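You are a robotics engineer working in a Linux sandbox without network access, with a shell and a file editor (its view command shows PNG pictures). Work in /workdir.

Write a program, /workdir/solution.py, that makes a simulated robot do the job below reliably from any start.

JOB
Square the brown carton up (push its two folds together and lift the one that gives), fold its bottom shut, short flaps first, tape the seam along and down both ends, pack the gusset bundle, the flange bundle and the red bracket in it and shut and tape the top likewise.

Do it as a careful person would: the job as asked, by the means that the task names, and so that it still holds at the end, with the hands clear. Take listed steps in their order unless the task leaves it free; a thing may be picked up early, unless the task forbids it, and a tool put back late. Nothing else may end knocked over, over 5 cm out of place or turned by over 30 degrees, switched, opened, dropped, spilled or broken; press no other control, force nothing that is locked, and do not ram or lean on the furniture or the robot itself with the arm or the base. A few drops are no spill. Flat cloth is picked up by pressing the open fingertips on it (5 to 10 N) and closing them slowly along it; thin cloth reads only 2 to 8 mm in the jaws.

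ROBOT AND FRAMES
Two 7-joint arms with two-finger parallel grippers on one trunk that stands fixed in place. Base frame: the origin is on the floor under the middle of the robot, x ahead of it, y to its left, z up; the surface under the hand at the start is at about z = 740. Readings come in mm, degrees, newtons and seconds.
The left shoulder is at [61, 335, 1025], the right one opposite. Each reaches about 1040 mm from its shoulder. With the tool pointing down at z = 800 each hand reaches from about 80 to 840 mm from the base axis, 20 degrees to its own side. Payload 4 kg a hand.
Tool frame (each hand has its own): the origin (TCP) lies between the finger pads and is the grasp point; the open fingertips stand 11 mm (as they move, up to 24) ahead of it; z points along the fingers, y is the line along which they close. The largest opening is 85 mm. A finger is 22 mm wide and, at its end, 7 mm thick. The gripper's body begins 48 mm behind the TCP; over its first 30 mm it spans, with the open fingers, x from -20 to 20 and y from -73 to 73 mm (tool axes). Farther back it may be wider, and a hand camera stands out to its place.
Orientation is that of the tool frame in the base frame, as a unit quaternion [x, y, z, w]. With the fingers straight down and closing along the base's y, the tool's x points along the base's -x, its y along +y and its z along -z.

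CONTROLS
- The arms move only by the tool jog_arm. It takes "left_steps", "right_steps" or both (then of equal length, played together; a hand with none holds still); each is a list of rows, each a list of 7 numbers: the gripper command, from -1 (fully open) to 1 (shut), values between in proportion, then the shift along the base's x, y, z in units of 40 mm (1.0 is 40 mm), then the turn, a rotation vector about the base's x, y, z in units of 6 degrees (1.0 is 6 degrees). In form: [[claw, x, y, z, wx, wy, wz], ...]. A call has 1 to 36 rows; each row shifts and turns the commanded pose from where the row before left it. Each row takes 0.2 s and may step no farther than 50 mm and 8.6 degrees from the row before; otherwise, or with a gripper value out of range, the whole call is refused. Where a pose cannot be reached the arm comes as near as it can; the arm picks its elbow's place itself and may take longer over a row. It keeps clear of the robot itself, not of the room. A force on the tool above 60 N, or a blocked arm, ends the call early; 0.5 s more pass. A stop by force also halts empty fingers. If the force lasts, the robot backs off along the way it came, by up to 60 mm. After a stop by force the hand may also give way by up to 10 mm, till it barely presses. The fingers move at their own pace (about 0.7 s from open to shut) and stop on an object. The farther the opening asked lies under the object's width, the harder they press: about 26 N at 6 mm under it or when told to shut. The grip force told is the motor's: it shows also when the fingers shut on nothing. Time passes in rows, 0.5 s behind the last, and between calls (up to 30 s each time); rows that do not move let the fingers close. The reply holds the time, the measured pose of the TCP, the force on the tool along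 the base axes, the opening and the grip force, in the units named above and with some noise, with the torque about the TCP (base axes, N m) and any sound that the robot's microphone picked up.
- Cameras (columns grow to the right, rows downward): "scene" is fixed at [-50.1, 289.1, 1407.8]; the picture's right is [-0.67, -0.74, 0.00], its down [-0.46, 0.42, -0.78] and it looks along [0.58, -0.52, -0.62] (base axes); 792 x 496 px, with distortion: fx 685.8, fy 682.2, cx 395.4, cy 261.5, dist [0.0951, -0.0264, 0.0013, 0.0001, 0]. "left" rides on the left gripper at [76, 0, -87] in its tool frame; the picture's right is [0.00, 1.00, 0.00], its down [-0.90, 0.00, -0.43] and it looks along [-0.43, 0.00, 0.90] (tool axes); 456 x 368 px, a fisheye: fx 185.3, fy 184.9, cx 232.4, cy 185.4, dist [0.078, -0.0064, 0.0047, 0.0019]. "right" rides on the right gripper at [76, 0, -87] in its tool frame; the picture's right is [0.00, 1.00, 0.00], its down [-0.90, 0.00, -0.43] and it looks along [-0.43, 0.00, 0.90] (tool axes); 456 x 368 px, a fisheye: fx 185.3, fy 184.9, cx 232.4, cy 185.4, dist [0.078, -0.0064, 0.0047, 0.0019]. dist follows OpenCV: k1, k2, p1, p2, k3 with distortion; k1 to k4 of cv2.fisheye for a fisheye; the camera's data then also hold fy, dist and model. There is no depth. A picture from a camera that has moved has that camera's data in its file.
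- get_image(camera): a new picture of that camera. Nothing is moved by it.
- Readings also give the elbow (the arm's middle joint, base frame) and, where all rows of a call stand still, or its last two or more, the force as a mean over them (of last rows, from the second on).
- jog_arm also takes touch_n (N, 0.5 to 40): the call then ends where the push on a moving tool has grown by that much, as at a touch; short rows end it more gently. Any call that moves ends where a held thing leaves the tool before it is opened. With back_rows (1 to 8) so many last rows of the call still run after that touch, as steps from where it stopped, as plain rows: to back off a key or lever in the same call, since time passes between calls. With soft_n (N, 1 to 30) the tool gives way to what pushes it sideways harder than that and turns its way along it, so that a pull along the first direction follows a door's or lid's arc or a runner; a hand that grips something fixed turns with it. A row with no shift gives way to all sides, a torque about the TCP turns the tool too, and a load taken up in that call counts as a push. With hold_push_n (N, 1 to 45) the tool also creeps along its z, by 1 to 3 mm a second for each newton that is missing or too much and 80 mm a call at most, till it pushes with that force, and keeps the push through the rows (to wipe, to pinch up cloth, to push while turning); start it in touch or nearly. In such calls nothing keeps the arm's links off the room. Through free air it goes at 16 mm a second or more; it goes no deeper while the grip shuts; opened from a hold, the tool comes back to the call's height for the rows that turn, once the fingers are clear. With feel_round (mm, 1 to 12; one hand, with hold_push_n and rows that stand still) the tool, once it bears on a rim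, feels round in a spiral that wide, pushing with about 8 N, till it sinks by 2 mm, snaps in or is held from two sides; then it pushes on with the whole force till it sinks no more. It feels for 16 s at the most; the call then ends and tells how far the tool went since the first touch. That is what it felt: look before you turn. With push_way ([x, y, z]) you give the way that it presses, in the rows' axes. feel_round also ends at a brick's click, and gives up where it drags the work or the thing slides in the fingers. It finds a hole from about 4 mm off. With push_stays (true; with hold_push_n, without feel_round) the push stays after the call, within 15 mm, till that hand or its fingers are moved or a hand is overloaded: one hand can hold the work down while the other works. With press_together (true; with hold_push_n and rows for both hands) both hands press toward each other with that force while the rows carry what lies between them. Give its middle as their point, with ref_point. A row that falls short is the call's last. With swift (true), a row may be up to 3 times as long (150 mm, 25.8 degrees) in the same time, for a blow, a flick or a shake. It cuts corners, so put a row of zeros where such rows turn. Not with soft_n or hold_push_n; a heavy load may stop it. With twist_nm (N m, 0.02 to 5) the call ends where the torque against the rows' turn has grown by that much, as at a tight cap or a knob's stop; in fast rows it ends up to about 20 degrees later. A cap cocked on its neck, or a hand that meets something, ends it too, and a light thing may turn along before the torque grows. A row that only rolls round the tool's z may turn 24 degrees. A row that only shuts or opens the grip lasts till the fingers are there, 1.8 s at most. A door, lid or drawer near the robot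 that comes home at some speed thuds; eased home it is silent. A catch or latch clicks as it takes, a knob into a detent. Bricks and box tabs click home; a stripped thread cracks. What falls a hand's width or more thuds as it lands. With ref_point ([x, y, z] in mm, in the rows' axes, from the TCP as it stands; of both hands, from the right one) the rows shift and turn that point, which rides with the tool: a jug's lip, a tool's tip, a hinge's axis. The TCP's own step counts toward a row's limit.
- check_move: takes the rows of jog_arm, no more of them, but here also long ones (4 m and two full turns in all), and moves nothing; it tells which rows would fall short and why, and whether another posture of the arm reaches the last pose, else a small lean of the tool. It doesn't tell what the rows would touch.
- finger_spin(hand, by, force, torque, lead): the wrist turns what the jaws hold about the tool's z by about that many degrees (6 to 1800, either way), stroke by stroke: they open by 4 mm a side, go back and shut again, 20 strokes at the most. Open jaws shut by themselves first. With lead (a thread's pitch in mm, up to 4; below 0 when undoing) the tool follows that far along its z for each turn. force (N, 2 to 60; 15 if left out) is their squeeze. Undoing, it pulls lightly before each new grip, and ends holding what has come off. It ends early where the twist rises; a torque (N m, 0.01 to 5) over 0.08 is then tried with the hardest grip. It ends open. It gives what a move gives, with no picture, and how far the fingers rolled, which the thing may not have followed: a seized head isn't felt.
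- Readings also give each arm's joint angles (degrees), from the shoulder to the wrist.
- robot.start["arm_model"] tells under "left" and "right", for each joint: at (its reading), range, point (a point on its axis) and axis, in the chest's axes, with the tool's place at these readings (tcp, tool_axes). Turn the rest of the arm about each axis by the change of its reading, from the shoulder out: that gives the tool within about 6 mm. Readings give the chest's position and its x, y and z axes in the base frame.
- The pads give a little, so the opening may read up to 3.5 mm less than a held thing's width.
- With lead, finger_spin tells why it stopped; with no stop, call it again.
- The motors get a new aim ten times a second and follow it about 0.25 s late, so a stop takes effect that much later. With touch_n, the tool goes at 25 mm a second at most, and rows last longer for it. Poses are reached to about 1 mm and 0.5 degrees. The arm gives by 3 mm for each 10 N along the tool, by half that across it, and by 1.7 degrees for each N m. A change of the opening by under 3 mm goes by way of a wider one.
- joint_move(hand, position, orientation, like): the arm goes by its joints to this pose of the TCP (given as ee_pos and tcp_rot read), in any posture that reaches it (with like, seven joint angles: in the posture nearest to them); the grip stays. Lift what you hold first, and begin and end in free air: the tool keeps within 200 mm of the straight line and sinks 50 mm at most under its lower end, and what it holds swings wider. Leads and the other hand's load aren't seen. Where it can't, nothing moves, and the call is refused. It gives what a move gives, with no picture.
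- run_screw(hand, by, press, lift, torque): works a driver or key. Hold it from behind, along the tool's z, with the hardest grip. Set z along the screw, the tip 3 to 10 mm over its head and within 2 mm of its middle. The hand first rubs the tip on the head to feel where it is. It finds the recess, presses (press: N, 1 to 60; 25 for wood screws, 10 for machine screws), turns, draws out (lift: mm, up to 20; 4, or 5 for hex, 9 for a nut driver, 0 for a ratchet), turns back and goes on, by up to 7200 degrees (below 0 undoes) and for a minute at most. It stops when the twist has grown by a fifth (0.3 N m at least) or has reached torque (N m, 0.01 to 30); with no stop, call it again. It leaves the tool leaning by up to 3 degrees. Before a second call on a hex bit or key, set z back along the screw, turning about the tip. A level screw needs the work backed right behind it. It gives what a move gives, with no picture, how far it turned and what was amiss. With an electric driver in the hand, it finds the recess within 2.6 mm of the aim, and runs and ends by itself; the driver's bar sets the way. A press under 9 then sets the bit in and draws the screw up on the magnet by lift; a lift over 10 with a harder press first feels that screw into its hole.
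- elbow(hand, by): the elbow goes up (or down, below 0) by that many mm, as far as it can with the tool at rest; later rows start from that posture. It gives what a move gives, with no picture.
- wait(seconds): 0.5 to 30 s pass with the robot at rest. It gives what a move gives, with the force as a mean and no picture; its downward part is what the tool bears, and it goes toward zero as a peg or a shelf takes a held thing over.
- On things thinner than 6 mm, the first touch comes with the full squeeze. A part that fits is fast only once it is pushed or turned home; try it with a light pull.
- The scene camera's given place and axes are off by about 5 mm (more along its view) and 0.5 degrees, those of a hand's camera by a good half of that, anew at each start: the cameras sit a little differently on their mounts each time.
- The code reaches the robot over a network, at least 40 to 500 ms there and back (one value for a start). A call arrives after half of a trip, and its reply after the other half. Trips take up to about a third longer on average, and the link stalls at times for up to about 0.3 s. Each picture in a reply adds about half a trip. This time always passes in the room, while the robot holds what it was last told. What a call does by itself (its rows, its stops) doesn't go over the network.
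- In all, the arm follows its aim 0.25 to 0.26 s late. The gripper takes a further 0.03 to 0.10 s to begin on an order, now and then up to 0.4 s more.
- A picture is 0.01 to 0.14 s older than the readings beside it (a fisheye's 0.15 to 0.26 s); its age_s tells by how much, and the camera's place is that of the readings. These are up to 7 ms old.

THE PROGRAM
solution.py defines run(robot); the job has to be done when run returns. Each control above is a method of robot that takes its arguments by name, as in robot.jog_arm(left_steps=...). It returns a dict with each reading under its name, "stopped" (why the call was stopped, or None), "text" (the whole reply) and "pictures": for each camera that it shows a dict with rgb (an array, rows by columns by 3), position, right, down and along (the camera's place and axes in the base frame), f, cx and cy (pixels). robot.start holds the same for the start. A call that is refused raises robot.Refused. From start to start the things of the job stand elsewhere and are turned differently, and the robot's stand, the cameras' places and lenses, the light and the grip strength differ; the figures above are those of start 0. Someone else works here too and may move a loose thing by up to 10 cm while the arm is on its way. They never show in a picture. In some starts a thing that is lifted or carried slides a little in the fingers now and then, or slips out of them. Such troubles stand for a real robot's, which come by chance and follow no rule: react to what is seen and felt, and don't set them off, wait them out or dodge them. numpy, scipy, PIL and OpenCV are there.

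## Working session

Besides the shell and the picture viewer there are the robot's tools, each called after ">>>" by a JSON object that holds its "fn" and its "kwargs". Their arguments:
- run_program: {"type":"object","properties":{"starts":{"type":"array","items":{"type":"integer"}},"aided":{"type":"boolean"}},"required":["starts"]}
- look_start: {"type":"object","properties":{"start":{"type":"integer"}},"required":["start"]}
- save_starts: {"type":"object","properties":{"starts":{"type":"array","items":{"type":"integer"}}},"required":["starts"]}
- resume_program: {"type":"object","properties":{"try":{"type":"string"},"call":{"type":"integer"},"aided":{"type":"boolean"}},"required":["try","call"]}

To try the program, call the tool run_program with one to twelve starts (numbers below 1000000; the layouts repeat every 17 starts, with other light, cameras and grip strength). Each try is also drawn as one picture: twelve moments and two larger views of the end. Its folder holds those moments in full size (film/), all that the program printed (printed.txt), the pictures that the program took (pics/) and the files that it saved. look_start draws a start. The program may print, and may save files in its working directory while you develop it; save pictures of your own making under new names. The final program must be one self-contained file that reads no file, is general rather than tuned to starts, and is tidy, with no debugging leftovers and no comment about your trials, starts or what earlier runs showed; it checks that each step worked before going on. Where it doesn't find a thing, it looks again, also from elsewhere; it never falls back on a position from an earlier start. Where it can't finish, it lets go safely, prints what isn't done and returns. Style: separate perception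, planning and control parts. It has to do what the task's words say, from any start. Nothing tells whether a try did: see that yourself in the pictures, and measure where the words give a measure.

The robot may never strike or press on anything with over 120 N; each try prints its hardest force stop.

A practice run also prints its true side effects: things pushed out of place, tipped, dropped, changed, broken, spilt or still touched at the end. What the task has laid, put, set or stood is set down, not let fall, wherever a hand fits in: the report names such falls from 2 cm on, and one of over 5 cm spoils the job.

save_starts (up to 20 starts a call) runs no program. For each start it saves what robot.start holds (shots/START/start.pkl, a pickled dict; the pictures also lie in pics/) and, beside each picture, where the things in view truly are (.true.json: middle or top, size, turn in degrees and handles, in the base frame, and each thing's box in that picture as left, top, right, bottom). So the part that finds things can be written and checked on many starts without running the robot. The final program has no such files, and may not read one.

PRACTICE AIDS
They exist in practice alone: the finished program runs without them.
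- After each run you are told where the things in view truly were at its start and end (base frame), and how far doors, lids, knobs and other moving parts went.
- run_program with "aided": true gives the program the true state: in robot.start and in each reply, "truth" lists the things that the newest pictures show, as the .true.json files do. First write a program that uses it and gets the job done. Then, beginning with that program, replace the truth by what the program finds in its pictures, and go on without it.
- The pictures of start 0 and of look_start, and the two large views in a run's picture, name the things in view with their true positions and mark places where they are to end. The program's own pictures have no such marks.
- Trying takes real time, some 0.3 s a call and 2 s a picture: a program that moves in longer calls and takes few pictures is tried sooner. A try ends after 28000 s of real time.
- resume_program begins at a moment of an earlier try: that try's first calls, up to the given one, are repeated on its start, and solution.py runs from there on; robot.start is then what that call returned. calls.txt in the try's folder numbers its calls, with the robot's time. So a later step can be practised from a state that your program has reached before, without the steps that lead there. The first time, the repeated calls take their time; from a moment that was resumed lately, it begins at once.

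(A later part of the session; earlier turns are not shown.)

>>> {"fn": "run_program", "kwargs": {"starts": [102,103,104,105,106,107,108,109,110,111,112,113], "aided": true}}

```text
start 102: the program ran to its end; ended at 457 s after 158 calls; force stops 0; side effects: none; picture: runs/063_start102/film.png
truly, at the start (base frame, mm): brown carton middle [462.0, -197.0, 742.0], turned -69.0 degrees; gusset bundle middle [494.0, 88.0, 754.0], turned -97.0 degrees; brown carton inside top [423.0, -212.0, 818.0], turned -69.0 degrees; flange bundle middle [588.0, 76.0, 757.0], turned -97.0 degrees; red bracket middle [682.0, 63.0, 763.0], turned -97.0 degrees; brown carton back bottom flap middle [436.0, -368.0, 751.0], turned to 0.0 degrees (shut 90.0, open 0.0); brown carton back wall middle [516.0, -337.0, 751.0], turned to 178.0 degrees (shut 90.0, open 0.0); brown carton front bottom flap middle [382.0, -228.0, 742.0], turned to 0.0 degrees (shut 90.0, open 0.0); brown carton left bottom flap middle [372.0, -194.0, 748.0], turned to 0.0 degrees (shut 90.0, open 0.0); brown carton back top flap middle [597.0, -306.0, 751.0], turned to 0.0 degrees (shut 90.0, open 0.0); brown carton left wall middle [449.0, -164.0, 748.0], turned to 2.0 degrees (shut 90.0, open 0.0); green goods tray middle [588.0, 76.0, 745.0], turned -97.0 degrees; brown carton front top flap middle [542.0, -166.0, 742.0], turned to 0.0 degrees (shut 90.0, open 0.0); brown carton left top flap middle [526.0, -135.0, 748.0], turned to 0.0 degrees (shut 90.0, open 0.0); carton leaflet middle [795.0, -274.0, 873.0], turned -86.0 degrees
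truly, at the end (base frame, mm): brown carton middle [360.0, -154.0, 864.0], turned -135.0 degrees; gusset bundle middle [494.0, 88.0, 754.0], turned -97.0 degrees; flange bundle middle [588.0, 76.0, 757.0], turned -97.0 degrees; red bracket middle [682.0, 63.0, 763.0], turned -97.0 degrees; brown carton back bottom flap middle [442.0, -246.0, 935.0], turned to 53.3 degrees (shut 90.0, open 0.0); brown carton left bottom flap middle [463.0, -158.0, 904.0], turned to 95.9 degrees (shut 90.0, open 0.0); brown carton left wall middle [491.0, -132.0, 864.0], turned to 87.4 degrees (shut 90.0, open 0.0); brown carton back wall middle [464.0, -268.0, 864.0], turned to 92.6 degrees (shut 90.0, open 0.0); brown carton front bottom flap middle [382.0, -176.0, 935.0], turned to 53.2 degrees (shut 90.0, open 0.0); red tape gun middle [685.0, -177.0, 767.0], turned -100.0 degrees; brown carton right bottom flap middle [360.0, -264.0, 904.0], turned to 96.6 degrees (shut 90.0, open 0.0); brown carton left top flap middle [491.0, -132.0, 782.0], turned to -0.0 degrees (shut 90.0, open 0.0); brown carton back top flap middle [463.0, -268.0, 778.0], turned to 0.1 degrees (shut 90.0, open 0.0); carton leaflet middle [839.0, -282.0, 873.0], turned -93.0 degrees; brown carton right wall middle [332.0, -290.0, 864.0], turned to 87.4 degrees (shut 90.0, open 0.0); green goods tray middle [588.0, 76.0, 745.0], turned -97.0 degrees
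truly, parts that move: brown carton back bottom flap turns from 90 (shut) to 0 (open) degrees: 0 at the start, 0 to 90.6 on the way, 53.3 at the end; brown carton back wall turns from 90 (shut) to 0 (open) degrees: 178 at the start, 45 to 178 on the way, 92.6 at the end; brown carton front bottom flap turns from 90 (shut) to 0 (open) degrees: 0 at the start, 0 to 90.5 on the way, 53.2 at the end; brown carton left bottom flap turns from 90 (shut) to 0 (open) degrees: 0 at the start, 0 to 157.7 on the way, 95.9 at the end; brown carton back top flap turns from 90 (shut) to 0 (open) degrees: 0 at the start, 0 to 1.6 on the way, 0.1 at the end; brown carton left wall turns from 90 (shut) to 0 (open) degrees: 2 at the start, 2 to 135 on the way, 87.4 at the end; brown carton front top flap turns from 90 (shut) to 0 (open) degrees: 0 at the start, -0.6 to 1.4 on the way, 1.4 at the end; brown carton left top flap turns from 90 (shut) to 0 (open) degrees: 0 at the start, 0 to 0 on the way, -0 at the end
Trying to put back: something is in the way of the fingers.
Not yet done: put back.
Trying to put back: something is in the way of the fingers.
Not yet done: put back.
The carton is packed, shut and taped.

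start 103: the program ran to its end; ended at 643 s after 234 calls; force stops 0; side effects: none; picture: runs/063_start103/film.png
truly, at the start (base frame, mm): gusset bundle middle [311.0, 7.0, 754.0], turned -89.0 degrees; brown carton inside top [324.0, -200.0, 818.0], turned -97.0 degrees; flange bundle middle [406.0, 8.0, 757.0], turned -89.0 degrees; red bracket middle [501.0, 9.0, 763.0], turned -89.0 degrees; red tape gun middle [452.0, -542.0, 769.0], turned -12.0 degrees; brown carton right top flap middle [426.0, -398.0, 744.0], turned to -0.0 degrees (shut 90.0, open 0.0); brown carton back top flap middle [434.0, -363.0, 751.0], turned to 0.0 degrees (shut 90.0, open 0.0); green goods tray middle [406.0, 8.0, 745.0], turned -89.0 degrees; brown carton right wall middle [344.0, -389.0, 744.0], turned to 2.0 degrees (shut 90.0, open 0.0); brown carton back wall middle [348.0, -354.0, 751.0], turned to 178.0 degrees (shut 90.0, open 0.0); brown carton right bottom flap middle [262.0, -379.0, 744.0], turned to -0.0 degrees (shut 90.0, open 0.0); brown carton back bottom flap middle [263.0, -344.0, 751.0], turned to 0.0 degrees (shut 90.0, open 0.0); brown carton front top flap middle [451.0, -214.0, 742.0], turned to 0.0 degrees (shut 90.0, open 0.0); brown carton left wall middle [369.0, -170.0, 748.0], turned to 2.0 degrees (shut 90.0, open 0.0); brown carton left bottom flap middle [288.0, -160.0, 748.0], turned to 0.0 degrees (shut 90.0, open 0.0); brown carton left top flap middle [451.0, -179.0, 748.0], turned to 0.0 degrees (shut 90.0, open 0.0)
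truly, at the end (base frame, mm): brown carton middle [276.0, -242.0, 864.0], turned -135.0 degrees; gusset bundle middle [311.0, 7.0, 754.0], turned -89.0 degrees; brown carton inside top [330.0, -297.0, 906.0], turned -135.0 degrees; flange bundle middle [406.0, 8.0, 757.0], turned -89.0 degrees; red bracket middle [501.0, 10.0, 763.0], turned -89.0 degrees; brown carton left bottom flap middle [379.0, -246.0, 904.0], turned to 96.7 degrees (shut 90.0, open 0.0); brown carton left wall middle [407.0, -221.0, 864.0], turned to 87.4 degrees (shut 90.0, open 0.0); red tape gun middle [549.0, -71.0, 778.0], turned -147.0 degrees; brown carton front bottom flap middle [298.0, -264.0, 935.0], turned to 53.2 degrees (shut 90.0, open 0.0); brown carton back bottom flap middle [358.0, -334.0, 935.0], turned to 53.2 degrees (shut 90.0, open 0.0); brown carton left top flap middle [407.0, -221.0, 782.0], turned to 1.3 degrees (shut 90.0, open 0.0); carton leaflet middle [720.0, -213.0, 873.0], turned -90.0 degrees; green goods tray middle [406.0, 8.0, 745.0], turned -89.0 degrees; brown carton back wall middle [379.0, -356.0, 864.0], turned to 92.6 degrees (shut 90.0, open 0.0); brown carton right bottom flap middle [276.0, -352.0, 904.0], turned to 97.0 degrees (shut 90.0, open 0.0); brown carton front top flap middle [277.0, -242.0, 778.0], turned to 1.2 degrees (shut 90.0, open 0.0)
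truly, parts that move: brown carton right top flap turns from 90 (shut) to 0 (open) degrees: -0 at the start, -0 to 1 on the way, 0.8 at the end; brown carton back top flap turns from 90 (shut) to 0 (open) degrees: 0 at the start, 0 to 2.1 on the way, 0.6 at the end; brown carton right wall turns from 90 (shut) to 0 (open) degrees: 2 at the start, 2 to 135 on the way, 89.6 at the end; brown carton back wall turns from 90 (shut) to 0 (open) degrees: 178 at the start, 45 to 178 on the way, 92.6 at the end; brown carton right bottom flap turns from 90 (shut) to 0 (open) degrees: -0 at the start, -0 to 159.6 on the way, 97 at the end; brown carton back bottom flap turns from 90 (shut) to 0 (open) degrees: 0 at the start, -0.8 to 90.6 on the way, 53.2 at the end; brown carton front top flap turns from 90 (shut) to 0 (open) degrees: 0 at the start, -0.5 to 1.2 on the way, 1.2 at the end; brown carton left wall turns from 90 (shut) to 0 (open) degrees: 2 at the start, 2 to 135 on the way, 87.4 at the end
Trying to square the carton up: there was no room for the fingers beside a fold.
Not yet done: square the carton up.
Not yet done: stand it bottom up.
Trying to put back: the tape gun does not stay where it was seen.
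Not yet done: put back.
Trying to put back: the tape gun does not stay where it was seen.
Not yet done: put back.
The carton is packed, shut and taped.

start 104: the program ran to its end; ended at 584 s after 262 calls; force stops 0; side effects: none; picture: runs/063_start104/film.png
truly, at the start (base frame, mm): brown carton middle [411.0, -141.0, 742.0], turned -89.0 degrees; gusset bundle middle [633.0, 238.0, 754.0], turned 133.0 degrees; brown carton inside top [368.0, -142.0, 818.0], turned -89.0 degrees; flange bundle middle [563.0, 174.0, 757.0], turned 133.0 degrees; red bracket middle [493.0, 109.0, 763.0], turned 133.0 degrees; green goods tray middle [563.0, 174.0, 745.0], turned 133.0 degrees; brown carton back top flap middle [500.0, -289.0, 751.0], turned to 0.0 degrees (shut 90.0, open 0.0); brown carton back wall middle [414.0, -291.0, 751.0], turned to 178.0 degrees (shut 90.0, open 0.0); brown carton right top flap middle [497.0, -324.0, 744.0], turned to -0.0 degrees (shut 90.0, open 0.0); brown carton front top flap middle [497.0, -139.0, 742.0], turned to 0.0 degrees (shut 90.0, open 0.0); brown carton right wall middle [415.0, -326.0, 744.0], turned to 2.0 degrees (shut 90.0, open 0.0); brown carton left top flap middle [492.0, -104.0, 748.0], turned to 0.0 degrees (shut 90.0, open 0.0); brown carton left wall middle [410.0, -106.0, 748.0], turned to 2.0 degrees (shut 90.0, open 0.0); brown carton back bottom flap middle [328.0, -293.0, 751.0], turned to 0.0 degrees (shut 90.0, open 0.0); brown carton right bottom flap middle [332.0, -328.0, 744.0], turned to -0.0 degrees (shut 90.0, open 0.0); brown carton front bottom flap middle [324.0, -143.0, 742.0], turned to 0.0 degrees (shut 90.0, open 0.0)
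truly, at the end (base frame, mm): brown carton middle [356.0, -173.0, 864.0], turned -145.0 degrees; gusset bundle middle [633.0, 238.0, 754.0], turned 133.0 degrees; flange bundle middle [563.0, 174.0, 757.0], turned 133.0 degrees; red bracket middle [493.0, 109.0, 763.0], turned 133.0 degrees; brown carton left bottom flap middle [458.0, -194.0, 903.0], turned to 97.7 degrees (shut 90.0, open 0.0); brown carton back bottom flap middle [422.0, -278.0, 935.0], turned to 53.2 degrees (shut 90.0, open 0.0); brown carton left wall middle [490.0, -174.0, 864.0], turned to 87.4 degrees (shut 90.0, open 0.0); brown carton front bottom flap middle [374.0, -198.0, 935.0], turned to 53.2 degrees (shut 90.0, open 0.0); brown carton back wall middle [440.0, -303.0, 864.0], turned to 92.6 degrees (shut 90.0, open 0.0); brown carton left top flap middle [489.0, -174.0, 782.0], turned to 1.1 degrees (shut 90.0, open 0.0); brown carton right bottom flap middle [339.0, -282.0, 903.0], turned to 97.5 degrees (shut 90.0, open 0.0); carton leaflet middle [883.0, -145.0, 873.0], turned -94.0 degrees; brown carton back top flap middle [440.0, -303.0, 778.0], turned to 0.2 degrees (shut 90.0, open 0.0); green goods tray middle [563.0, 174.0, 745.0], turned 133.0 degrees; brown carton right wall middle [307.0, -303.0, 864.0], turned to 87.4 degrees (shut 90.0, open 0.0); red tape gun middle [748.0, 83.0, 767.0], turned -107.0 degrees
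truly, parts that move: brown carton back top flap turns from 90 (shut) to 0 (open) degrees: 0 at the start, 0 to 2.2 on the way, 0.2 at the end; brown carton back wall turns from 90 (shut) to 0 (open) degrees: 178 at the start, 45 to 178 on the way, 92.6 at the end; brown carton right top flap turns from 90 (shut) to 0 (open) degrees: -0 at the start, -0 to -0 on the way, 0 at the end; brown carton front top flap turns from 90 (shut) to 0 (open) degrees: 0 at the start, -0.6 to 0.5 on the way, 0.3 at the end; brown carton right wall turns from 90 (shut) to 0 (open) degrees: 2 at the start, 2 to 135 on the way, 87.4 at the end; brown carton left top flap turns from 90 (shut) to 0 (open) degrees: 0 at the start, 0 to 1.1 on the way, 1.1 at the end; brown carton left wall turns from 90 (shut) to 0 (open) degrees: 2 at the start, 2 to 135 on the way, 87.4 at the end; brown carton back bottom flap turns from 90 (shut) to 0 (open) degrees: 0 at the start, 0 to 90.6 on the way, 53.2 at the end
Trying to put back: the right hand cannot get to where it is needed.
Not yet done: put back.
Trying to put back: the right hand cannot get to where it is needed.
Not yet done: put back.
The carton is packed, shut and taped.

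start 105: the program ran to its end; ended at 329 s after 109 calls; force stops 0; side effects: none; picture: runs/063_start105/film.png
truly, at the start (base frame, mm): brown carton middle [408.0, -134.0, 742.0], turned -112.0 degrees; gusset bundle middle [585.0, 104.0, 754.0], turned 91.0 degrees; brown carton inside top [369.0, -118.0, 818.0], turned -112.0 degrees; flange bundle middle [490.0, 102.0, 757.0], turned 91.0 degrees; red bracket middle [395.0, 100.0, 763.0], turned 91.0 degrees; green goods tray middle [490.0, 102.0, 745.0], turned 91.0 degrees; carton leaflet middle [699.0, -200.0, 873.0], turned -88.0 degrees; brown carton back top flap middle [433.0, -305.0, 751.0], turned to 0.0 degrees (shut 90.0, open 0.0); brown carton front top flap middle [488.0, -166.0, 742.0], turned to 0.0 degrees (shut 90.0, open 0.0); brown carton left top flap middle [498.0, -132.0, 748.0], turned to 0.0 degrees (shut 90.0, open 0.0); brown carton back wall middle [353.0, -273.0, 751.0], turned to 178.0 degrees (shut 90.0, open 0.0); brown carton left wall middle [421.0, -101.0, 748.0], turned to 2.0 degrees (shut 90.0, open 0.0); brown carton back bottom flap middle [272.0, -241.0, 751.0], turned to 0.0 degrees (shut 90.0, open 0.0); brown carton front bottom flap middle [328.0, -102.0, 742.0], turned to 0.0 degrees (shut 90.0, open 0.0); brown carton left bottom flap middle [345.0, -71.0, 748.0], turned to 0.0 degrees (shut 90.0, open 0.0); brown carton right bottom flap middle [263.0, -275.0, 744.0], turned to -0.0 degrees (shut 90.0, open 0.0)
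truly, at the end (base frame, mm): brown carton middle [333.0, -140.0, 864.0], turned -122.0 degrees; gusset bundle middle [585.0, 104.0, 754.0], turned 91.0 degrees; flange bundle middle [490.0, 102.0, 757.0], turned 91.0 degrees; red bracket middle [395.0, 100.0, 763.0], turned 91.0 degrees; brown carton back bottom flap middle [434.0, -210.0, 935.0], turned to 53.4 degrees (shut 90.0, open 0.0); brown carton left bottom flap middle [434.0, -119.0, 905.0], turned to 94.9 degrees (shut 90.0, open 0.0); brown carton front bottom flap middle [359.0, -156.0, 935.0], turned to 53.1 degrees (shut 90.0, open 0.0); brown carton back wall middle [460.0, -226.0, 864.0], turned to 92.6 degrees (shut 90.0, open 0.0); brown carton left wall middle [455.0, -88.0, 864.0], turned to 87.4 degrees (shut 90.0, open 0.0); brown carton right bottom flap middle [359.0, -247.0, 904.0], turned to 97.0 degrees (shut 90.0, open 0.0); red tape gun middle [558.0, -150.0, 789.0], turned -94.0 degrees; brown carton right wall middle [338.0, -278.0, 864.0], turned to 87.4 degrees (shut 90.0, open 0.0); carton leaflet middle [700.0, -200.0, 873.0], turned -89.0 degrees; brown carton back top flap middle [461.0, -226.0, 778.0], turned to -0.7 degrees (shut 90.0, open 0.0); brown carton left top flap middle [455.0, -88.0, 782.0], turned to -0.0 degrees (shut 90.0, open 0.0); green goods tray middle [490.0, 102.0, 745.0], turned 91.0 degrees
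truly, parts that move: brown carton back top flap turns from 90 (shut) to 0 (open) degrees: 0 at the start, -1 to 1.8 on the way, -0.7 at the end; brown carton front top flap turns from 90 (shut) to 0 (open) degrees: 0 at the start, 0 to 1.4 on the way, 0.6 at the end; brown carton left top flap turns from 90 (shut) to 0 (open) degrees: 0 at the start, 0 to 0 on the way, -0 at the end; brown carton back wall turns from 90 (shut) to 0 (open) degrees: 178 at the start, 45 to 178 on the way, 92.6 at the end; brown carton left wall turns from 90 (shut) to 0 (open) degrees: 2 at the start, 2 to 135 on the way, 87.4 at the end; brown carton back bottom flap turns from 90 (shut) to 0 (open) degrees: 0 at the start, 0 to 90.5 on the way, 53.4 at the end; brown carton front bottom flap turns from 90 (shut) to 0 (open) degrees: 0 at the start, 0 to 90.5 on the way, 53.1 at the end; brown carton left bottom flap turns from 90 (shut) to 0 (open) degrees: 0 at the start, 0 to 156.1 on the way, 94.9 at the end
Trying to put back: something is in the way of the fingers.
Not yet done: put back.
Trying to put back: something is in the way of the fingers.
Not yet done: put back.
The carton is packed, shut and taped.

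start 106: the program ran to its end; ended at 813 s after 325 calls; force stops 0; side effects: none; picture: runs/063_start106/film.png
truly, at the start (base frame, mm): brown carton middle [424.0, -170.0, 742.0], turned -66.0 degrees; gusset bundle middle [382.0, 123.0, 754.0], turned -60.0 degrees; brown carton inside top [386.0, -187.0, 818.0], turned -66.0 degrees; flange bundle middle [464.0, 171.0, 757.0], turned -60.0 degrees; red bracket middle [547.0, 218.0, 763.0], turned -60.0 degrees; brown carton back wall middle [485.0, -307.0, 751.0], turned to 178.0 degrees (shut 90.0, open 0.0); brown carton right wall middle [499.0, -339.0, 744.0], turned to 2.0 degrees (shut 90.0, open 0.0); brown carton back top flap middle [564.0, -272.0, 751.0], turned to 0.0 degrees (shut 90.0, open 0.0); brown carton back bottom flap middle [406.0, -342.0, 751.0], turned to 0.0 degrees (shut 90.0, open 0.0); brown carton right top flap middle [574.0, -306.0, 744.0], turned to -0.0 degrees (shut 90.0, open 0.0); brown carton right bottom flap middle [423.0, -372.0, 744.0], turned to -0.0 degrees (shut 90.0, open 0.0); brown carton left wall middle [410.0, -138.0, 748.0], turned to 2.0 degrees (shut 90.0, open 0.0); brown carton front top flap middle [503.0, -135.0, 742.0], turned to 0.0 degrees (shut 90.0, open 0.0); brown carton front bottom flap middle [345.0, -205.0, 742.0], turned to 0.0 degrees (shut 90.0, open 0.0); brown carton left top flap middle [486.0, -105.0, 748.0], turned to 0.0 degrees (shut 90.0, open 0.0); brown carton left bottom flap middle [335.0, -171.0, 748.0], turned to 0.0 degrees (shut 90.0, open 0.0)
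truly, at the end (base frame, mm): brown carton middle [289.0, -235.0, 864.0], turned -142.0 degrees; gusset bundle middle [382.0, 123.0, 754.0], turned -60.0 degrees; brown carton inside top [336.0, -296.0, 906.0], turned -142.0 degrees; flange bundle middle [464.0, 171.0, 757.0], turned -60.0 degrees; red bracket middle [547.0, 218.0, 763.0], turned -60.0 degrees; brown carton front bottom flap middle [308.0, -259.0, 935.0], turned to 53.2 degrees (shut 90.0, open 0.0); brown carton left bottom flap middle [391.0, -251.0, 904.0], turned to 96.7 degrees (shut 90.0, open 0.0); brown carton back bottom flap middle [359.0, -336.0, 935.0], turned to 53.2 degrees (shut 90.0, open 0.0); brown carton left wall middle [422.0, -229.0, 864.0], turned to 87.4 degrees (shut 90.0, open 0.0); brown carton right bottom flap middle [276.0, -344.0, 905.0], turned to 95.5 degrees (shut 90.0, open 0.0); brown carton back wall middle [378.0, -360.0, 864.0], turned to 92.6 degrees (shut 90.0, open 0.0); brown carton right wall middle [246.0, -367.0, 864.0], turned to 87.4 degrees (shut 90.0, open 0.0); brown carton left top flap middle [421.0, -229.0, 782.0], turned to 1.4 degrees (shut 90.0, open 0.0); brown carton back top flap middle [378.0, -359.0, 778.0], turned to 1.5 degrees (shut 90.0, open 0.0); green goods tray middle [464.0, 171.0, 745.0], turned -60.0 degrees; brown carton right top flap middle [245.0, -366.0, 782.0], turned to -0.0 degrees (shut 90.0, open 0.0)
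truly, parts that move: brown carton back wall turns from 90 (shut) to 0 (open) degrees: 178 at the start, 45 to 178 on the way, 92.6 at the end; brown carton right wall turns from 90 (shut) to 0 (open) degrees: 2 at the start, 2 to 135 on the way, 87.4 at the end; brown carton back top flap turns from 90 (shut) to 0 (open) degrees: 0 at the start, -0.3 to 2.2 on the way, 1.5 at the end; brown carton back bottom flap turns from 90 (shut) to 0 (open) degrees: 0 at the start, 0 to 90.6 on the way, 53.2 at the end; brown carton right top flap turns from 90 (shut) to 0 (open) degrees: -0 at the start, -0 to -0 on the way, -0 at the end; brown carton right bottom flap turns from 90 (shut) to 0 (open) degrees: -0 at the start, -0 to 157.2 on the way, 95.5 at the end; brown carton left wall turns from 90 (shut) to 0 (open) degrees: 2 at the start, 2 to 135 on the way, 87.4 at the end; brown carton front top flap turns from 90 (shut) to 0 (open) degrees: 0 at the start, -0.7 to 0.7 on the way, -0.6 at the end
Trying to drop: a hand was stopped (stopped in row 16 (right hand): the held thing left the tool; the commanded pose is now the measured one).
The carton is packed, shut and taped.

start 107: the program ran to its end; ended at 814 s after 311 calls; force stops 0; side effects: none; picture: runs/063_start107/film.png
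truly, at the start (base frame, mm): brown carton middle [491.0, -170.0, 742.0], turned -108.0 degrees; gusset bundle middle [555.0, 228.0, 754.0], turned 137.0 degrees; brown carton inside top [451.0, -157.0, 818.0], turned -108.0 degrees; flange bundle middle [491.0, 158.0, 757.0], turned 137.0 degrees; red bracket middle [427.0, 88.0, 763.0], turned 137.0 degrees; green goods tray middle [491.0, 158.0, 745.0], turned 137.0 degrees; brown carton back wall middle [443.0, -312.0, 751.0], turned to 178.0 degrees (shut 90.0, open 0.0); brown carton back top flap middle [525.0, -339.0, 751.0], turned to 0.0 degrees (shut 90.0, open 0.0); brown carton back bottom flap middle [361.0, -285.0, 751.0], turned to 0.0 degrees (shut 90.0, open 0.0); brown carton left wall middle [502.0, -137.0, 748.0], turned to 2.0 degrees (shut 90.0, open 0.0); brown carton front top flap middle [573.0, -197.0, 742.0], turned to 0.0 degrees (shut 90.0, open 0.0); brown carton front bottom flap middle [409.0, -142.0, 742.0], turned to 0.0 degrees (shut 90.0, open 0.0); brown carton left top flap middle [580.0, -163.0, 748.0], turned to 0.0 degrees (shut 90.0, open 0.0); brown carton left bottom flap middle [424.0, -110.0, 748.0], turned to 0.0 degrees (shut 90.0, open 0.0); red tape gun middle [459.0, -501.0, 769.0], turned -12.0 degrees; carton leaflet middle [787.0, -269.0, 873.0], turned -82.0 degrees
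truly, at the end (base frame, mm): brown carton middle [286.0, -74.0, 864.0], turned -159.0 degrees; gusset bundle middle [555.0, 228.0, 754.0], turned 137.0 degrees; brown carton inside top [313.0, -146.0, 906.0], turned -159.0 degrees; flange bundle middle [491.0, 158.0, 757.0], turned 137.0 degrees; red bracket middle [397.0, 90.0, 763.0], turned 128.0 degrees; brown carton front bottom flap middle [297.0, -103.0, 935.0], turned to 52.9 degrees (shut 90.0, open 0.0); brown carton back bottom flap middle [324.0, -192.0, 935.0], turned to 53.0 degrees (shut 90.0, open 0.0); brown carton left bottom flap middle [379.0, -119.0, 905.0], turned to 95.4 degrees (shut 90.0, open 0.0); brown carton right bottom flap middle [242.0, -175.0, 905.0], turned to 95.2 degrees (shut 90.0, open 0.0); brown carton back wall middle [335.0, -220.0, 864.0], turned to 92.6 degrees (shut 90.0, open 0.0); brown carton left wall middle [415.0, -107.0, 864.0], turned to 87.4 degrees (shut 90.0, open 0.0); brown carton right wall middle [206.0, -187.0, 864.0], turned to 87.4 degrees (shut 90.0, open 0.0); brown carton front top flap middle [286.0, -75.0, 778.0], turned to 0.8 degrees (shut 90.0, open 0.0); brown carton left top flap middle [415.0, -107.0, 782.0], turned to 0.0 degrees (shut 90.0, open 0.0); brown carton right top flap middle [207.0, -187.0, 782.0], turned to 1.2 degrees (shut 90.0, open 0.0); green goods tray middle [491.0, 158.0, 745.0], turned 137.0 degrees
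truly, parts that move: brown carton back wall turns from 90 (shut) to 0 (open) degrees: 178 at the start, 45 to 178 on the way, 92.6 at the end; brown carton back top flap turns from 90 (shut) to 0 (open) degrees: 0 at the start, -0.2 to 1.9 on the way, 0.6 at the end; brown carton back bottom flap turns from 90 (shut) to 0 (open) degrees: 0 at the start, 0 to 90.5 on the way, 53 at the end; brown carton left wall turns from 90 (shut) to 0 (open) degrees: 2 at the start, 2 to 135 on the way, 87.4 at the end; brown carton front top flap turns from 90 (shut) to 0 (open) degrees: 0 at the start, -0.3 to 1.3 on the way, 0.8 at the end; brown carton front bottom flap turns from 90 (shut) to 0 (open) degrees: 0 at the start, 0 to 90.5 on the way, 52.9 at the end; brown carton left top flap turns from 90 (shut) to 0 (open) degrees: 0 at the start, 0 to 0 on the way, 0 at the end; brown carton left bottom flap turns from 90 (shut) to 0 (open) degrees: 0 at the start, 0 to 157.3 on the way, 95.4 at the end
Trying to put back: the tape gun does not stay where it was seen.
Not yet done: put back.
Trying to put back: a hand was stopped (out of reach).
Trying to drop: something is in the way of the fingers.
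Trying to drop: something is in the way of the fingers.
The carton is packed, shut and taped.

start 108: the program ran to its end; ended at 708 s after 289 calls; force stops 0; side effects: none; picture: runs/063_start108/film.png
truly, at the start (base frame, mm): brown carton middle [416.0, -200.0, 742.0], turned -99.0 degrees; gusset bundle middle [538.0, 181.0, 754.0], turned 147.0 degrees; brown carton inside top [374.0, -194.0, 818.0], turned -99.0 degrees; flange bundle middle [485.0, 102.0, 757.0], turned 147.0 degrees; red bracket middle [433.0, 22.0, 763.0], turned 147.0 degrees; green goods tray middle [485.0, 102.0, 745.0], turned 147.0 degrees; brown carton back wall middle [394.0, -348.0, 751.0], turned to 178.0 degrees (shut 90.0, open 0.0); brown carton left wall middle [421.0, -165.0, 748.0], turned to 2.0 degrees (shut 90.0, open 0.0); brown carton back top flap middle [479.0, -361.0, 751.0], turned to 0.0 degrees (shut 90.0, open 0.0); brown carton left top flap middle [503.0, -178.0, 748.0], turned to 0.0 degrees (shut 90.0, open 0.0); brown carton left bottom flap middle [340.0, -153.0, 748.0], turned to 0.0 degrees (shut 90.0, open 0.0); brown carton back bottom flap middle [308.0, -335.0, 751.0], turned to 0.0 degrees (shut 90.0, open 0.0); brown carton front top flap middle [501.0, -213.0, 742.0], turned to 0.0 degrees (shut 90.0, open 0.0); brown carton front bottom flap middle [331.0, -187.0, 742.0], turned to 0.0 degrees (shut 90.0, open 0.0); red tape gun middle [477.0, -572.0, 769.0], turned -23.0 degrees; carton leaflet middle [796.0, -260.0, 873.0], turned -89.0 degrees
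truly, at the end (base frame, mm): brown carton middle [381.0, -147.0, 864.0], turned -138.0 degrees; gusset bundle middle [538.0, 181.0, 754.0], turned 147.0 degrees; brown carton inside top [432.0, -204.0, 906.0], turned -138.0 degrees; flange bundle middle [485.0, 102.0, 757.0], turned 147.0 degrees; red bracket middle [433.0, 22.0, 763.0], turned 147.0 degrees; brown carton back bottom flap middle [461.0, -240.0, 935.0], turned to 53.4 degrees (shut 90.0, open 0.0); brown carton front bottom flap middle [401.0, -170.0, 935.0], turned to 53.2 degrees (shut 90.0, open 0.0); brown carton right bottom flap middle [376.0, -254.0, 903.0], turned to 97.8 degrees (shut 90.0, open 0.0); brown carton right wall middle [348.0, -279.0, 864.0], turned to 89.0 degrees (shut 90.0, open 0.0); brown carton left bottom flap middle [486.0, -155.0, 904.0], turned to 95.9 degrees (shut 90.0, open 0.0); brown carton back wall middle [481.0, -263.0, 864.0], turned to 91.0 degrees (shut 90.0, open 0.0); brown carton left wall middle [514.0, -130.0, 864.0], turned to 89.0 degrees (shut 90.0, open 0.0); brown carton right top flap middle [347.0, -279.0, 782.0], turned to 0.0 degrees (shut 90.0, open 0.0); brown carton front top flap middle [381.0, -147.0, 778.0], turned to 0.9 degrees (shut 90.0, open 0.0); brown carton left top flap middle [514.0, -130.0, 782.0], turned to -0.0 degrees (shut 90.0, open 0.0); green goods tray middle [485.0, 102.0, 745.0], turned 147.0 degrees
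truly, parts that move: brown carton back wall turns from 90 (shut) to 0 (open) degrees: 178 at the start, 45 to 178 on the way, 91 at the end; brown carton left wall turns from 90 (shut) to 0 (open) degrees: 2 at the start, 2 to 135 on the way, 89 at the end; brown carton back top flap turns from 90 (shut) to 0 (open) degrees: 0 at the start, 0 to 2.2 on the way, 0.4 at the end; brown carton left top flap turns from 90 (shut) to 0 (open) degrees: 0 at the start, 0 to 0 on the way, -0 at the end; brown carton left bottom flap turns from 90 (shut) to 0 (open) degrees: 0 at the start, 0 to 157.9 on the way, 95.9 at the end; brown carton back bottom flap turns from 90 (shut) to 0 (open) degrees: 0 at the start, 0 to 90.6 on the way, 53.4 at the end; brown carton front top flap turns from 90 (shut) to 0 (open) degrees: 0 at the start, -0.5 to 0.9 on the way, 0.9 at the end; brown carton front bottom flap turns from 90 (shut) to 0 (open) degrees: 0 at the start, 0 to 90.5 on the way, 53.2 at the end
Trying to square the carton up: there was no room for the fingers beside a fold.
Not yet done: square the carton up.
Trying to look: the tape gun is not to be seen.
Trying to put back: something is in the way of the fingers.
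Not yet done: put back.
Trying to put back: the tape gun is not to be seen.
Trying to put back: the tape gun is not to be seen.
Not yet done: put back.
The carton is packed, shut and taped.

start 109: the program ran to its end; ended at 395 s after 132 calls; force stops 0; side effects: none; picture: runs/063_start109/film.png
truly, at the start (base frame, mm): brown carton middle [493.0, -79.0, 742.0], turned -66.0 degrees; gusset bundle middle [507.0, 215.0, 754.0], turned -106.0 degrees; brown carton inside top [455.0, -97.0, 818.0], turned -66.0 degrees; flange bundle middle [599.0, 189.0, 757.0], turned -106.0 degrees; red bracket middle [690.0, 164.0, 763.0], turned -106.0 degrees; green goods tray middle [599.0, 189.0, 745.0], turned -106.0 degrees; brown carton back wall middle [556.0, -216.0, 751.0], turned to 178.0 degrees (shut 90.0, open 0.0); brown carton back bottom flap middle [477.0, -251.0, 751.0], turned to 0.0 degrees (shut 90.0, open 0.0); brown carton right wall middle [570.0, -248.0, 744.0], turned to 2.0 degrees (shut 90.0, open 0.0); brown carton right bottom flap middle [495.0, -282.0, 744.0], turned to -0.0 degrees (shut 90.0, open 0.0); brown carton back top flap middle [634.0, -180.0, 751.0], turned to 0.0 degrees (shut 90.0, open 0.0); brown carton front bottom flap middle [415.0, -115.0, 742.0], turned to 0.0 degrees (shut 90.0, open 0.0); brown carton left wall middle [479.0, -47.0, 748.0], turned to 2.0 degrees (shut 90.0, open 0.0); brown carton right top flap middle [645.0, -213.0, 744.0], turned to -0.0 degrees (shut 90.0, open 0.0); brown carton left bottom flap middle [404.0, -81.0, 748.0], turned to 0.0 degrees (shut 90.0, open 0.0); brown carton front top flap middle [572.0, -43.0, 742.0], turned to 0.0 degrees (shut 90.0, open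 0.0)
truly, at the end (base frame, mm): brown carton middle [365.0, -166.0, 864.0], turned -144.0 degrees; gusset bundle middle [507.0, 215.0, 754.0], turned -106.0 degrees; brown carton inside top [409.0, -228.0, 906.0], turned -144.0 degrees; flange bundle middle [599.0, 189.0, 757.0], turned -106.0 degrees; red bracket middle [690.0, 164.0, 763.0], turned -106.0 degrees; brown carton left bottom flap middle [466.0, -186.0, 905.0], turned to 95.2 degrees (shut 90.0, open 0.0); brown carton left wall middle [498.0, -165.0, 864.0], turned to 87.4 degrees (shut 90.0, open 0.0); brown carton back bottom flap middle [431.0, -269.0, 935.0], turned to 53.4 degrees (shut 90.0, open 0.0); brown carton front bottom flap middle [382.0, -190.0, 935.0], turned to 53.1 degrees (shut 90.0, open 0.0); brown carton back wall middle [449.0, -294.0, 864.0], turned to 92.6 degrees (shut 90.0, open 0.0); red tape gun middle [668.0, -120.0, 767.0], turned -106.0 degrees; brown carton left top flap middle [498.0, -165.0, 782.0], turned to 0.0 degrees (shut 90.0, open 0.0); brown carton right bottom flap middle [348.0, -274.0, 904.0], turned to 95.6 degrees (shut 90.0, open 0.0); carton leaflet middle [869.0, -243.0, 873.0], turned -91.0 degrees; brown carton back top flap middle [449.0, -294.0, 778.0], turned to 0.1 degrees (shut 90.0, open 0.0); brown carton front top flap middle [365.0, -166.0, 778.0], turned to 0.4 degrees (shut 90.0, open 0.0)
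truly, parts that move: brown carton back wall turns from 90 (shut) to 0 (open) degrees: 178 at the start, 45 to 178 on the way, 92.6 at the end; brown carton back bottom flap turns from 90 (shut) to 0 (open) degrees: 0 at the start, 0 to 90.6 on the way, 53.4 at the end; brown carton right wall turns from 90 (shut) to 0 (open) degrees: 2 at the start, 2 to 135 on the way, 87.4 at the end; brown carton right bottom flap turns from 90 (shut) to 0 (open) degrees: -0 at the start, -0 to 157.2 on the way, 95.6 at the end; brown carton back top flap turns from 90 (shut) to 0 (open) degrees: 0 at the start, 0 to 2.7 on the way, 0.1 at the end; brown carton front bottom flap turns from 90 (shut) to 0 (open) degrees: 0 at the start, 0 to 90.5 on the way, 53.1 at the end; brown carton left wall turns from 90 (shut) to 0 (open) degrees: 2 at the start, 2 to 135 on the way, 87.4 at the end; brown carton right top flap turns from 90 (shut) to 0 (open) degrees: -0 at the start, -0 to -0 on the way, -0 at the end
Not yet done: stand it bottom up.
Trying to put back: the right hand cannot get to where it is needed.
Not yet done: put back.
Trying to put back: the right hand cannot get to where it is needed.
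Not yet done: put back.
The carton is packed, shut and taped.

start 110: the program ran to its end; ended at 1098 s after 369 calls; force stops 0; side effects: none; picture: runs/063_start110/film.png
truly, at the start (base frame, mm): brown carton middle [501.0, -230.0, 742.0], turned -95.0 degrees; gusset bundle middle [507.0, 219.0, 754.0], turned -172.0 degrees; brown carton inside top [459.0, -226.0, 818.0], turned -95.0 degrees; flange bundle middle [521.0, 125.0, 757.0], turned -172.0 degrees; red bracket middle [534.0, 31.0, 763.0], turned -172.0 degrees; brown carton back wall middle [488.0, -379.0, 751.0], turned to 178.0 degrees (shut 90.0, open 0.0); brown carton back bottom flap middle [402.0, -371.0, 751.0], turned to 0.0 degrees (shut 90.0, open 0.0); brown carton front bottom flap middle [415.0, -222.0, 742.0], turned to 0.0 degrees (shut 90.0, open 0.0); brown carton left wall middle [504.0, -195.0, 748.0], turned to 2.0 degrees (shut 90.0, open 0.0); brown carton left bottom flap middle [422.0, -187.0, 748.0], turned to 0.0 degrees (shut 90.0, open 0.0); brown carton right wall middle [484.0, -414.0, 744.0], turned to 2.0 degrees (shut 90.0, open 0.0); brown carton right bottom flap middle [402.0, -407.0, 744.0], turned to -0.0 degrees (shut 90.0, open 0.0); green goods tray middle [521.0, 125.0, 745.0], turned -172.0 degrees; brown carton back top flap middle [574.0, -386.0, 751.0], turned to 0.0 degrees (shut 90.0, open 0.0); brown carton front top flap middle [587.0, -237.0, 742.0], turned to 0.0 degrees (shut 90.0, open 0.0); brown carton left top flap middle [586.0, -202.0, 748.0], turned to 0.0 degrees (shut 90.0, open 0.0)
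truly, at the end (base frame, mm): brown carton middle [474.0, -280.0, 790.0], turned -141.0 degrees; brown carton right top flap middle [369.0, -267.0, 834.0], turned to 90.0 degrees (shut 90.0, open 0.0); brown carton left top flap middle [482.0, -173.0, 834.0], turned to 90.0 degrees (shut 90.0, open 0.0); brown carton back top flap middle [401.0, -190.0, 838.0], turned to 90.2 degrees (shut 90.0, open 0.0); brown carton front top flap middle [450.0, -250.0, 838.0], turned to 90.3 degrees (shut 90.0, open 0.0); brown carton right wall middle [339.0, -291.0, 790.0], turned to 90.1 degrees (shut 90.0, open 0.0); brown carton left wall middle [512.0, -149.0, 790.0], turned to 90.1 degrees (shut 90.0, open 0.0); brown carton back wall middle [377.0, -161.0, 790.0], turned to 89.9 degrees (shut 90.0, open 0.0); green goods tray middle [521.0, 125.0, 745.0], turned -172.0 degrees; carton leaflet middle [806.0, -333.0, 873.0], turned -85.0 degrees
truly, parts that move: brown carton back wall turns from 90 (shut) to 0 (open) degrees: 178 at the start, 45 to 178 on the way, 89.9 at the end; brown carton back bottom flap turns from 90 (shut) to 0 (open) degrees: 0 at the start, 0 to 90.7 on the way, 90 at the end; brown carton front bottom flap turns from 90 (shut) to 0 (open) degrees: 0 at the start, 0 to 90.7 on the way, 90 at the end; brown carton left wall turns from 90 (shut) to 0 (open) degrees: 2 at the start, 2 to 135 on the way, 90.1 at the end; brown carton left bottom flap turns from 90 (shut) to 0 (open) degrees: 0 at the start, 0 to 156.2 on the way, 89.7 at the end; brown carton right wall turns from 90 (shut) to 0 (open) degrees: 2 at the start, 2 to 135 on the way, 90.1 at the end; brown carton right bottom flap turns from 90 (shut) to 0 (open) degrees: -0 at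 the start, -0 to 158.8 on the way, 89.7 at the end; brown carton back top flap turns from 90 (shut) to 0 (open) degrees: 0 at the start, -0.1 to 90.3 on the way, 90.2 at the end
The carton is packed, shut and taped.

start 111: the program ran to its end; ended at 1014 s after 370 calls; force stops 0; side effects: none; picture: runs/063_start111/film.png
truly, at the start (base frame, mm): gusset bundle middle [365.0, 288.0, 754.0], turned -141.0 degrees; brown carton inside top [395.0, -109.0, 818.0], turned -110.0 degrees; flange bundle middle [424.0, 214.0, 757.0], turned -141.0 degrees; red bracket middle [484.0, 141.0, 763.0], turned -141.0 degrees; brown carton front top flap middle [516.0, -152.0, 742.0], turned to 0.0 degrees (shut 90.0, open 0.0); brown carton left top flap middle [524.0, -118.0, 748.0], turned to 0.0 degrees (shut 90.0, open 0.0); brown carton back top flap middle [465.0, -293.0, 751.0], turned to 0.0 degrees (shut 90.0, open 0.0); brown carton left wall middle [446.0, -90.0, 748.0], turned to 2.0 degrees (shut 90.0, open 0.0); brown carton back wall middle [384.0, -264.0, 751.0], turned to 178.0 degrees (shut 90.0, open 0.0); brown carton right top flap middle [450.0, -325.0, 744.0], turned to -0.0 degrees (shut 90.0, open 0.0); green goods tray middle [424.0, 214.0, 745.0], turned -141.0 degrees; brown carton right wall middle [372.0, -298.0, 744.0], turned to 2.0 degrees (shut 90.0, open 0.0); brown carton left bottom flap middle [369.0, -62.0, 748.0], turned to 0.0 degrees (shut 90.0, open 0.0); brown carton front bottom flap middle [353.0, -94.0, 742.0], turned to 0.0 degrees (shut 90.0, open 0.0); brown carton back bottom flap middle [303.0, -235.0, 751.0], turned to 0.0 degrees (shut 90.0, open 0.0); brown carton right bottom flap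 middle [295.0, -270.0, 744.0], turned to -0.0 degrees (shut 90.0, open 0.0)
truly, at the end (base frame, mm): brown carton middle [475.0, -278.0, 790.0], turned -140.0 degrees; brown carton left top flap middle [482.0, -172.0, 834.0], turned to 90.0 degrees (shut 90.0, open 0.0); brown carton right top flap middle [369.0, -266.0, 834.0], turned to 90.0 degrees (shut 90.0, open 0.0); brown carton back top flap middle [401.0, -189.0, 838.0], turned to 90.3 degrees (shut 90.0, open 0.0); brown carton front top flap middle [451.0, -249.0, 838.0], turned to 90.3 degrees (shut 90.0, open 0.0); brown carton left wall middle [512.0, -147.0, 790.0], turned to 90.0 degrees (shut 90.0, open 0.0); brown carton right wall middle [340.0, -291.0, 790.0], turned to 90.0 degrees (shut 90.0, open 0.0); brown carton back wall middle [377.0, -160.0, 790.0], turned to 90.0 degrees (shut 90.0, open 0.0); carton leaflet middle [797.0, -21.0, 873.0], turned -84.0 degrees; red tape gun middle [514.0, -492.0, 769.0], turned -19.0 degrees
truly, parts that move: brown carton front top flap turns from 90 (shut) to 0 (open) degrees: 0 at the start, -3.6 to 90.3 on the way, 90.3 at the end; brown carton left top flap turns from 90 (shut) to 0 (open) degrees: 0 at the start, 0 to 143.4 on the way, 90 at the end; brown carton back top flap turns from 90 (shut) to 0 (open) degrees: 0 at the start, 0 to 90.3 on the way, 90.3 at the end; brown carton left wall turns from 90 (shut) to 0 (open) degrees: 2 at the start, 2 to 135 on the way, 90 at the end; brown carton back wall turns from 90 (shut) to 0 (open) degrees: 178 at the start, 45 to 178 on the way, 90 at the end; brown carton right top flap turns from 90 (shut) to 0 (open) degrees: -0 at the start, -0 to 143.8 on the way, 90 at the end; brown carton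 right wall turns from 90 (shut) to 0 (open) degrees: 2 at the start, 2 to 135 on the way, 90 at the end; brown carton left bottom flap turns from 90 (shut) to 0 (open) degrees: 0 at the start, 0 to 159 on the way, 89.7 at the end
The carton is packed, shut and taped.

start 112: the program ran to its end; ended at 1100 s after 372 calls; force stops 0; side effects: none; picture: runs/063_start112/film.png
truly, at the start (base frame, mm): brown carton middle [458.0, -94.0, 742.0], turned -76.0 degrees; gusset bundle middle [661.0, 126.0, 754.0], turned 86.0 degrees; brown carton inside top [417.0, -104.0, 818.0], turned -76.0 degrees; flange bundle middle [567.0, 133.0, 757.0], turned 86.0 degrees; red bracket middle [472.0, 140.0, 763.0], turned 86.0 degrees; brown carton back wall middle [494.0, -240.0, 751.0], turned to 178.0 degrees (shut 90.0, open 0.0); brown carton back top flap middle [577.0, -219.0, 751.0], turned to 0.0 degrees (shut 90.0, open 0.0); brown carton back bottom flap middle [410.0, -260.0, 751.0], turned to 0.0 degrees (shut 90.0, open 0.0); green goods tray middle [567.0, 133.0, 745.0], turned 86.0 degrees; red tape gun middle [450.0, -487.0, 769.0], turned 13.0 degrees; carton leaflet middle [754.0, -243.0, 873.0], turned -85.0 degrees; brown carton front top flap middle [542.0, -74.0, 742.0], turned to 0.0 degrees (shut 90.0, open 0.0); brown carton front bottom flap middle [374.0, -115.0, 742.0], turned to 0.0 degrees (shut 90.0, open 0.0); brown carton left wall middle [449.0, -60.0, 748.0], turned to 2.0 degrees (shut 90.0, open 0.0); brown carton left top flap middle [530.0, -40.0, 748.0], turned to 0.0 degrees (shut 90.0, open 0.0); brown carton left bottom flap middle [369.0, -80.0, 748.0], turned to 0.0 degrees (shut 90.0, open 0.0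)
truly, at the end (base frame, mm): brown carton middle [474.0, -282.0, 790.0], turned -141.0 degrees; brown carton right top flap middle [369.0, -269.0, 834.0], turned to 90.0 degrees (shut 90.0, open 0.0); brown carton left top flap middle [483.0, -176.0, 834.0], turned to 90.0 degrees (shut 90.0, open 0.0); brown carton back top flap middle [402.0, -192.0, 838.0], turned to 90.3 degrees (shut 90.0, open 0.0); brown carton front top flap middle [450.0, -253.0, 838.0], turned to 90.3 degrees (shut 90.0, open 0.0); brown carton right wall middle [339.0, -293.0, 790.0], turned to 90.2 degrees (shut 90.0, open 0.0); brown carton left wall middle [513.0, -152.0, 790.0], turned to 90.2 degrees (shut 90.0, open 0.0); brown carton back wall middle [378.0, -163.0, 790.0], turned to 89.8 degrees (shut 90.0, open 0.0); brown carton back bottom flap middle [402.0, -192.0, 742.0], turned to 90.0 degrees (shut 90.0, open 0.0); carton leaflet middle [754.0, -243.0, 873.0], turned -85.0 degrees; red tape gun middle [441.0, -491.0, 769.0], turned 12.0 degrees; green goods tray middle [567.0, 133.0, 745.0], turned 86.0 degrees
truly, parts that move: brown carton back wall turns from 90 (shut) to 0 (open) degrees: 178 at the start, 45 to 178 on the way, 89.8 at the end; brown carton back top flap turns from 90 (shut) to 0 (open) degrees: 0 at the start, 0 to 90.3 on the way, 90.3 at the end; brown carton back bottom flap turns from 90 (shut) to 0 (open) degrees: 0 at the start, 0 to 90.7 on the way, 90 at the end; brown carton front top flap turns from 90 (shut) to 0 (open) degrees: 0 at the start, -2.9 to 90.3 on the way, 90.3 at the end; brown carton front bottom flap turns from 90 (shut) to 0 (open) degrees: 0 at the start, 0 to 90.7 on the way, 90 at the end; brown carton left wall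 turns from 90 (shut) to 0 (open) degrees: 2 at the start, 2 to 135 on the way, 90.2 at the end; brown carton left top flap turns from 90 (shut) to 0 (open) degrees: 0 at the start, 0 to 142.4 on the way, 90 at the end; brown carton left bottom flap turns from 90 (shut) to 0 (open) degrees: 0 at the start, 0 to 159.1 on the way, 89.7 at the end
The carton is packed, shut and taped.

start 113: the program ran to its end; ended at 1054 s after 381 calls; force stops 0; side effects: none; picture: runs/063_start113/film.png
truly, at the start (base frame, mm): brown carton middle [533.0, -166.0, 742.0], turned -83.0 degrees; gusset bundle middle [536.0, 22.0, 754.0], turned -3.0 degrees; brown carton inside top [491.0, -170.0, 818.0], turned -83.0 degrees; flange bundle middle [541.0, 117.0, 757.0], turned -3.0 degrees; red bracket middle [545.0, 212.0, 763.0], turned -3.0 degrees; green goods tray middle [541.0, 117.0, 745.0], turned -3.0 degrees; brown carton back bottom flap middle [464.0, -324.0, 751.0], turned to 0.0 degrees (shut 90.0, open 0.0); brown carton back wall middle [550.0, -315.0, 751.0], turned to 178.0 degrees (shut 90.0, open 0.0); brown carton front bottom flap middle [447.0, -176.0, 742.0], turned to 0.0 degrees (shut 90.0, open 0.0); brown carton left bottom flap middle [447.0, -140.0, 748.0], turned to 0.0 degrees (shut 90.0, open 0.0); brown carton left wall middle [529.0, -131.0, 748.0], turned to 2.0 degrees (shut 90.0, open 0.0); brown carton back top flap middle [636.0, -305.0, 751.0], turned to -0.0 degrees (shut 90.0, open 0.0); brown carton front top flap middle [619.0, -156.0, 742.0], turned to 0.0 degrees (shut 90.0, open 0.0); brown carton left top flap middle [611.0, -121.0, 748.0], turned to 0.0 degrees (shut 90.0, open 0.0); carton leaflet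 middle [805.0, -285.0, 873.0], turned -101.0 degrees; red tape gun middle [469.0, -629.0, 769.0], turned 17.0 degrees
truly, at the end (base frame, mm): brown carton middle [475.0, -280.0, 790.0], turned -141.0 degrees; brown carton left top flap middle [483.0, -173.0, 834.0], turned to 90.0 degrees (shut 90.0, open 0.0); brown carton right top flap middle [369.0, -267.0, 834.0], turned to 90.0 degrees (shut 90.0, open 0.0); brown carton back top flap middle [402.0, -190.0, 838.0], turned to 90.3 degrees (shut 90.0, open 0.0); brown carton front top flap middle [450.0, -250.0, 838.0], turned to 90.3 degrees (shut 90.0, open 0.0); brown carton left wall middle [512.0, -149.0, 790.0], turned to 90.0 degrees (shut 90.0, open 0.0); brown carton right wall middle [339.0, -291.0, 790.0], turned to 90.0 degrees (shut 90.0, open 0.0); brown carton back wall middle [377.0, -161.0, 790.0], turned to 90.0 degrees (shut 90.0, open 0.0); brown carton back bottom flap middle [402.0, -190.0, 742.0], turned to 90.0 degrees (shut 90.0, open 0.0); green goods tray middle [541.0, 117.0, 745.0], turned -3.0 degrees; carton leaflet middle [810.0, -286.0, 873.0], turned -100.0 degrees
truly, parts that move: brown carton back bottom flap turns from 90 (shut) to 0 (open) degrees: 0 at the start, 0 to 90.8 on the way, 90 at the end; brown carton back wall turns from 90 (shut) to 0 (open) degrees: 178 at the start, 45 to 178 on the way, 90 at the end; brown carton front bottom flap turns from 90 (shut) to 0 (open) degrees: 0 at the start, 0 to 90.8 on the way, 90 at the end; brown carton left bottom flap turns from 90 (shut) to 0 (open) degrees: 0 at the start, 0 to 158.7 on the way, 89.7 at the end; brown carton left wall turns from 90 (shut) to 0 (open) degrees: 2 at the start, 2 to 135 on the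 way, 90 at the end; brown carton back top flap turns from 90 (shut) to 0 (open) degrees: -0 at the start, -1.3 to 90.3 on the way, 90.3 at the end; brown carton front top flap turns from 90 (shut) to 0 (open) degrees: 0 at the start, -3.1 to 90.3 on the way, 90.3 at the end; brown carton left top flap turns from 90 (shut) to 0 (open) degrees: 0 at the start, 0 to 142.1 on the way, 90 at the end
Trying to square the carton up: there was no room for the fingers beside a fold.
Not yet done: square the carton up.
The carton is packed, shut and taped.
```

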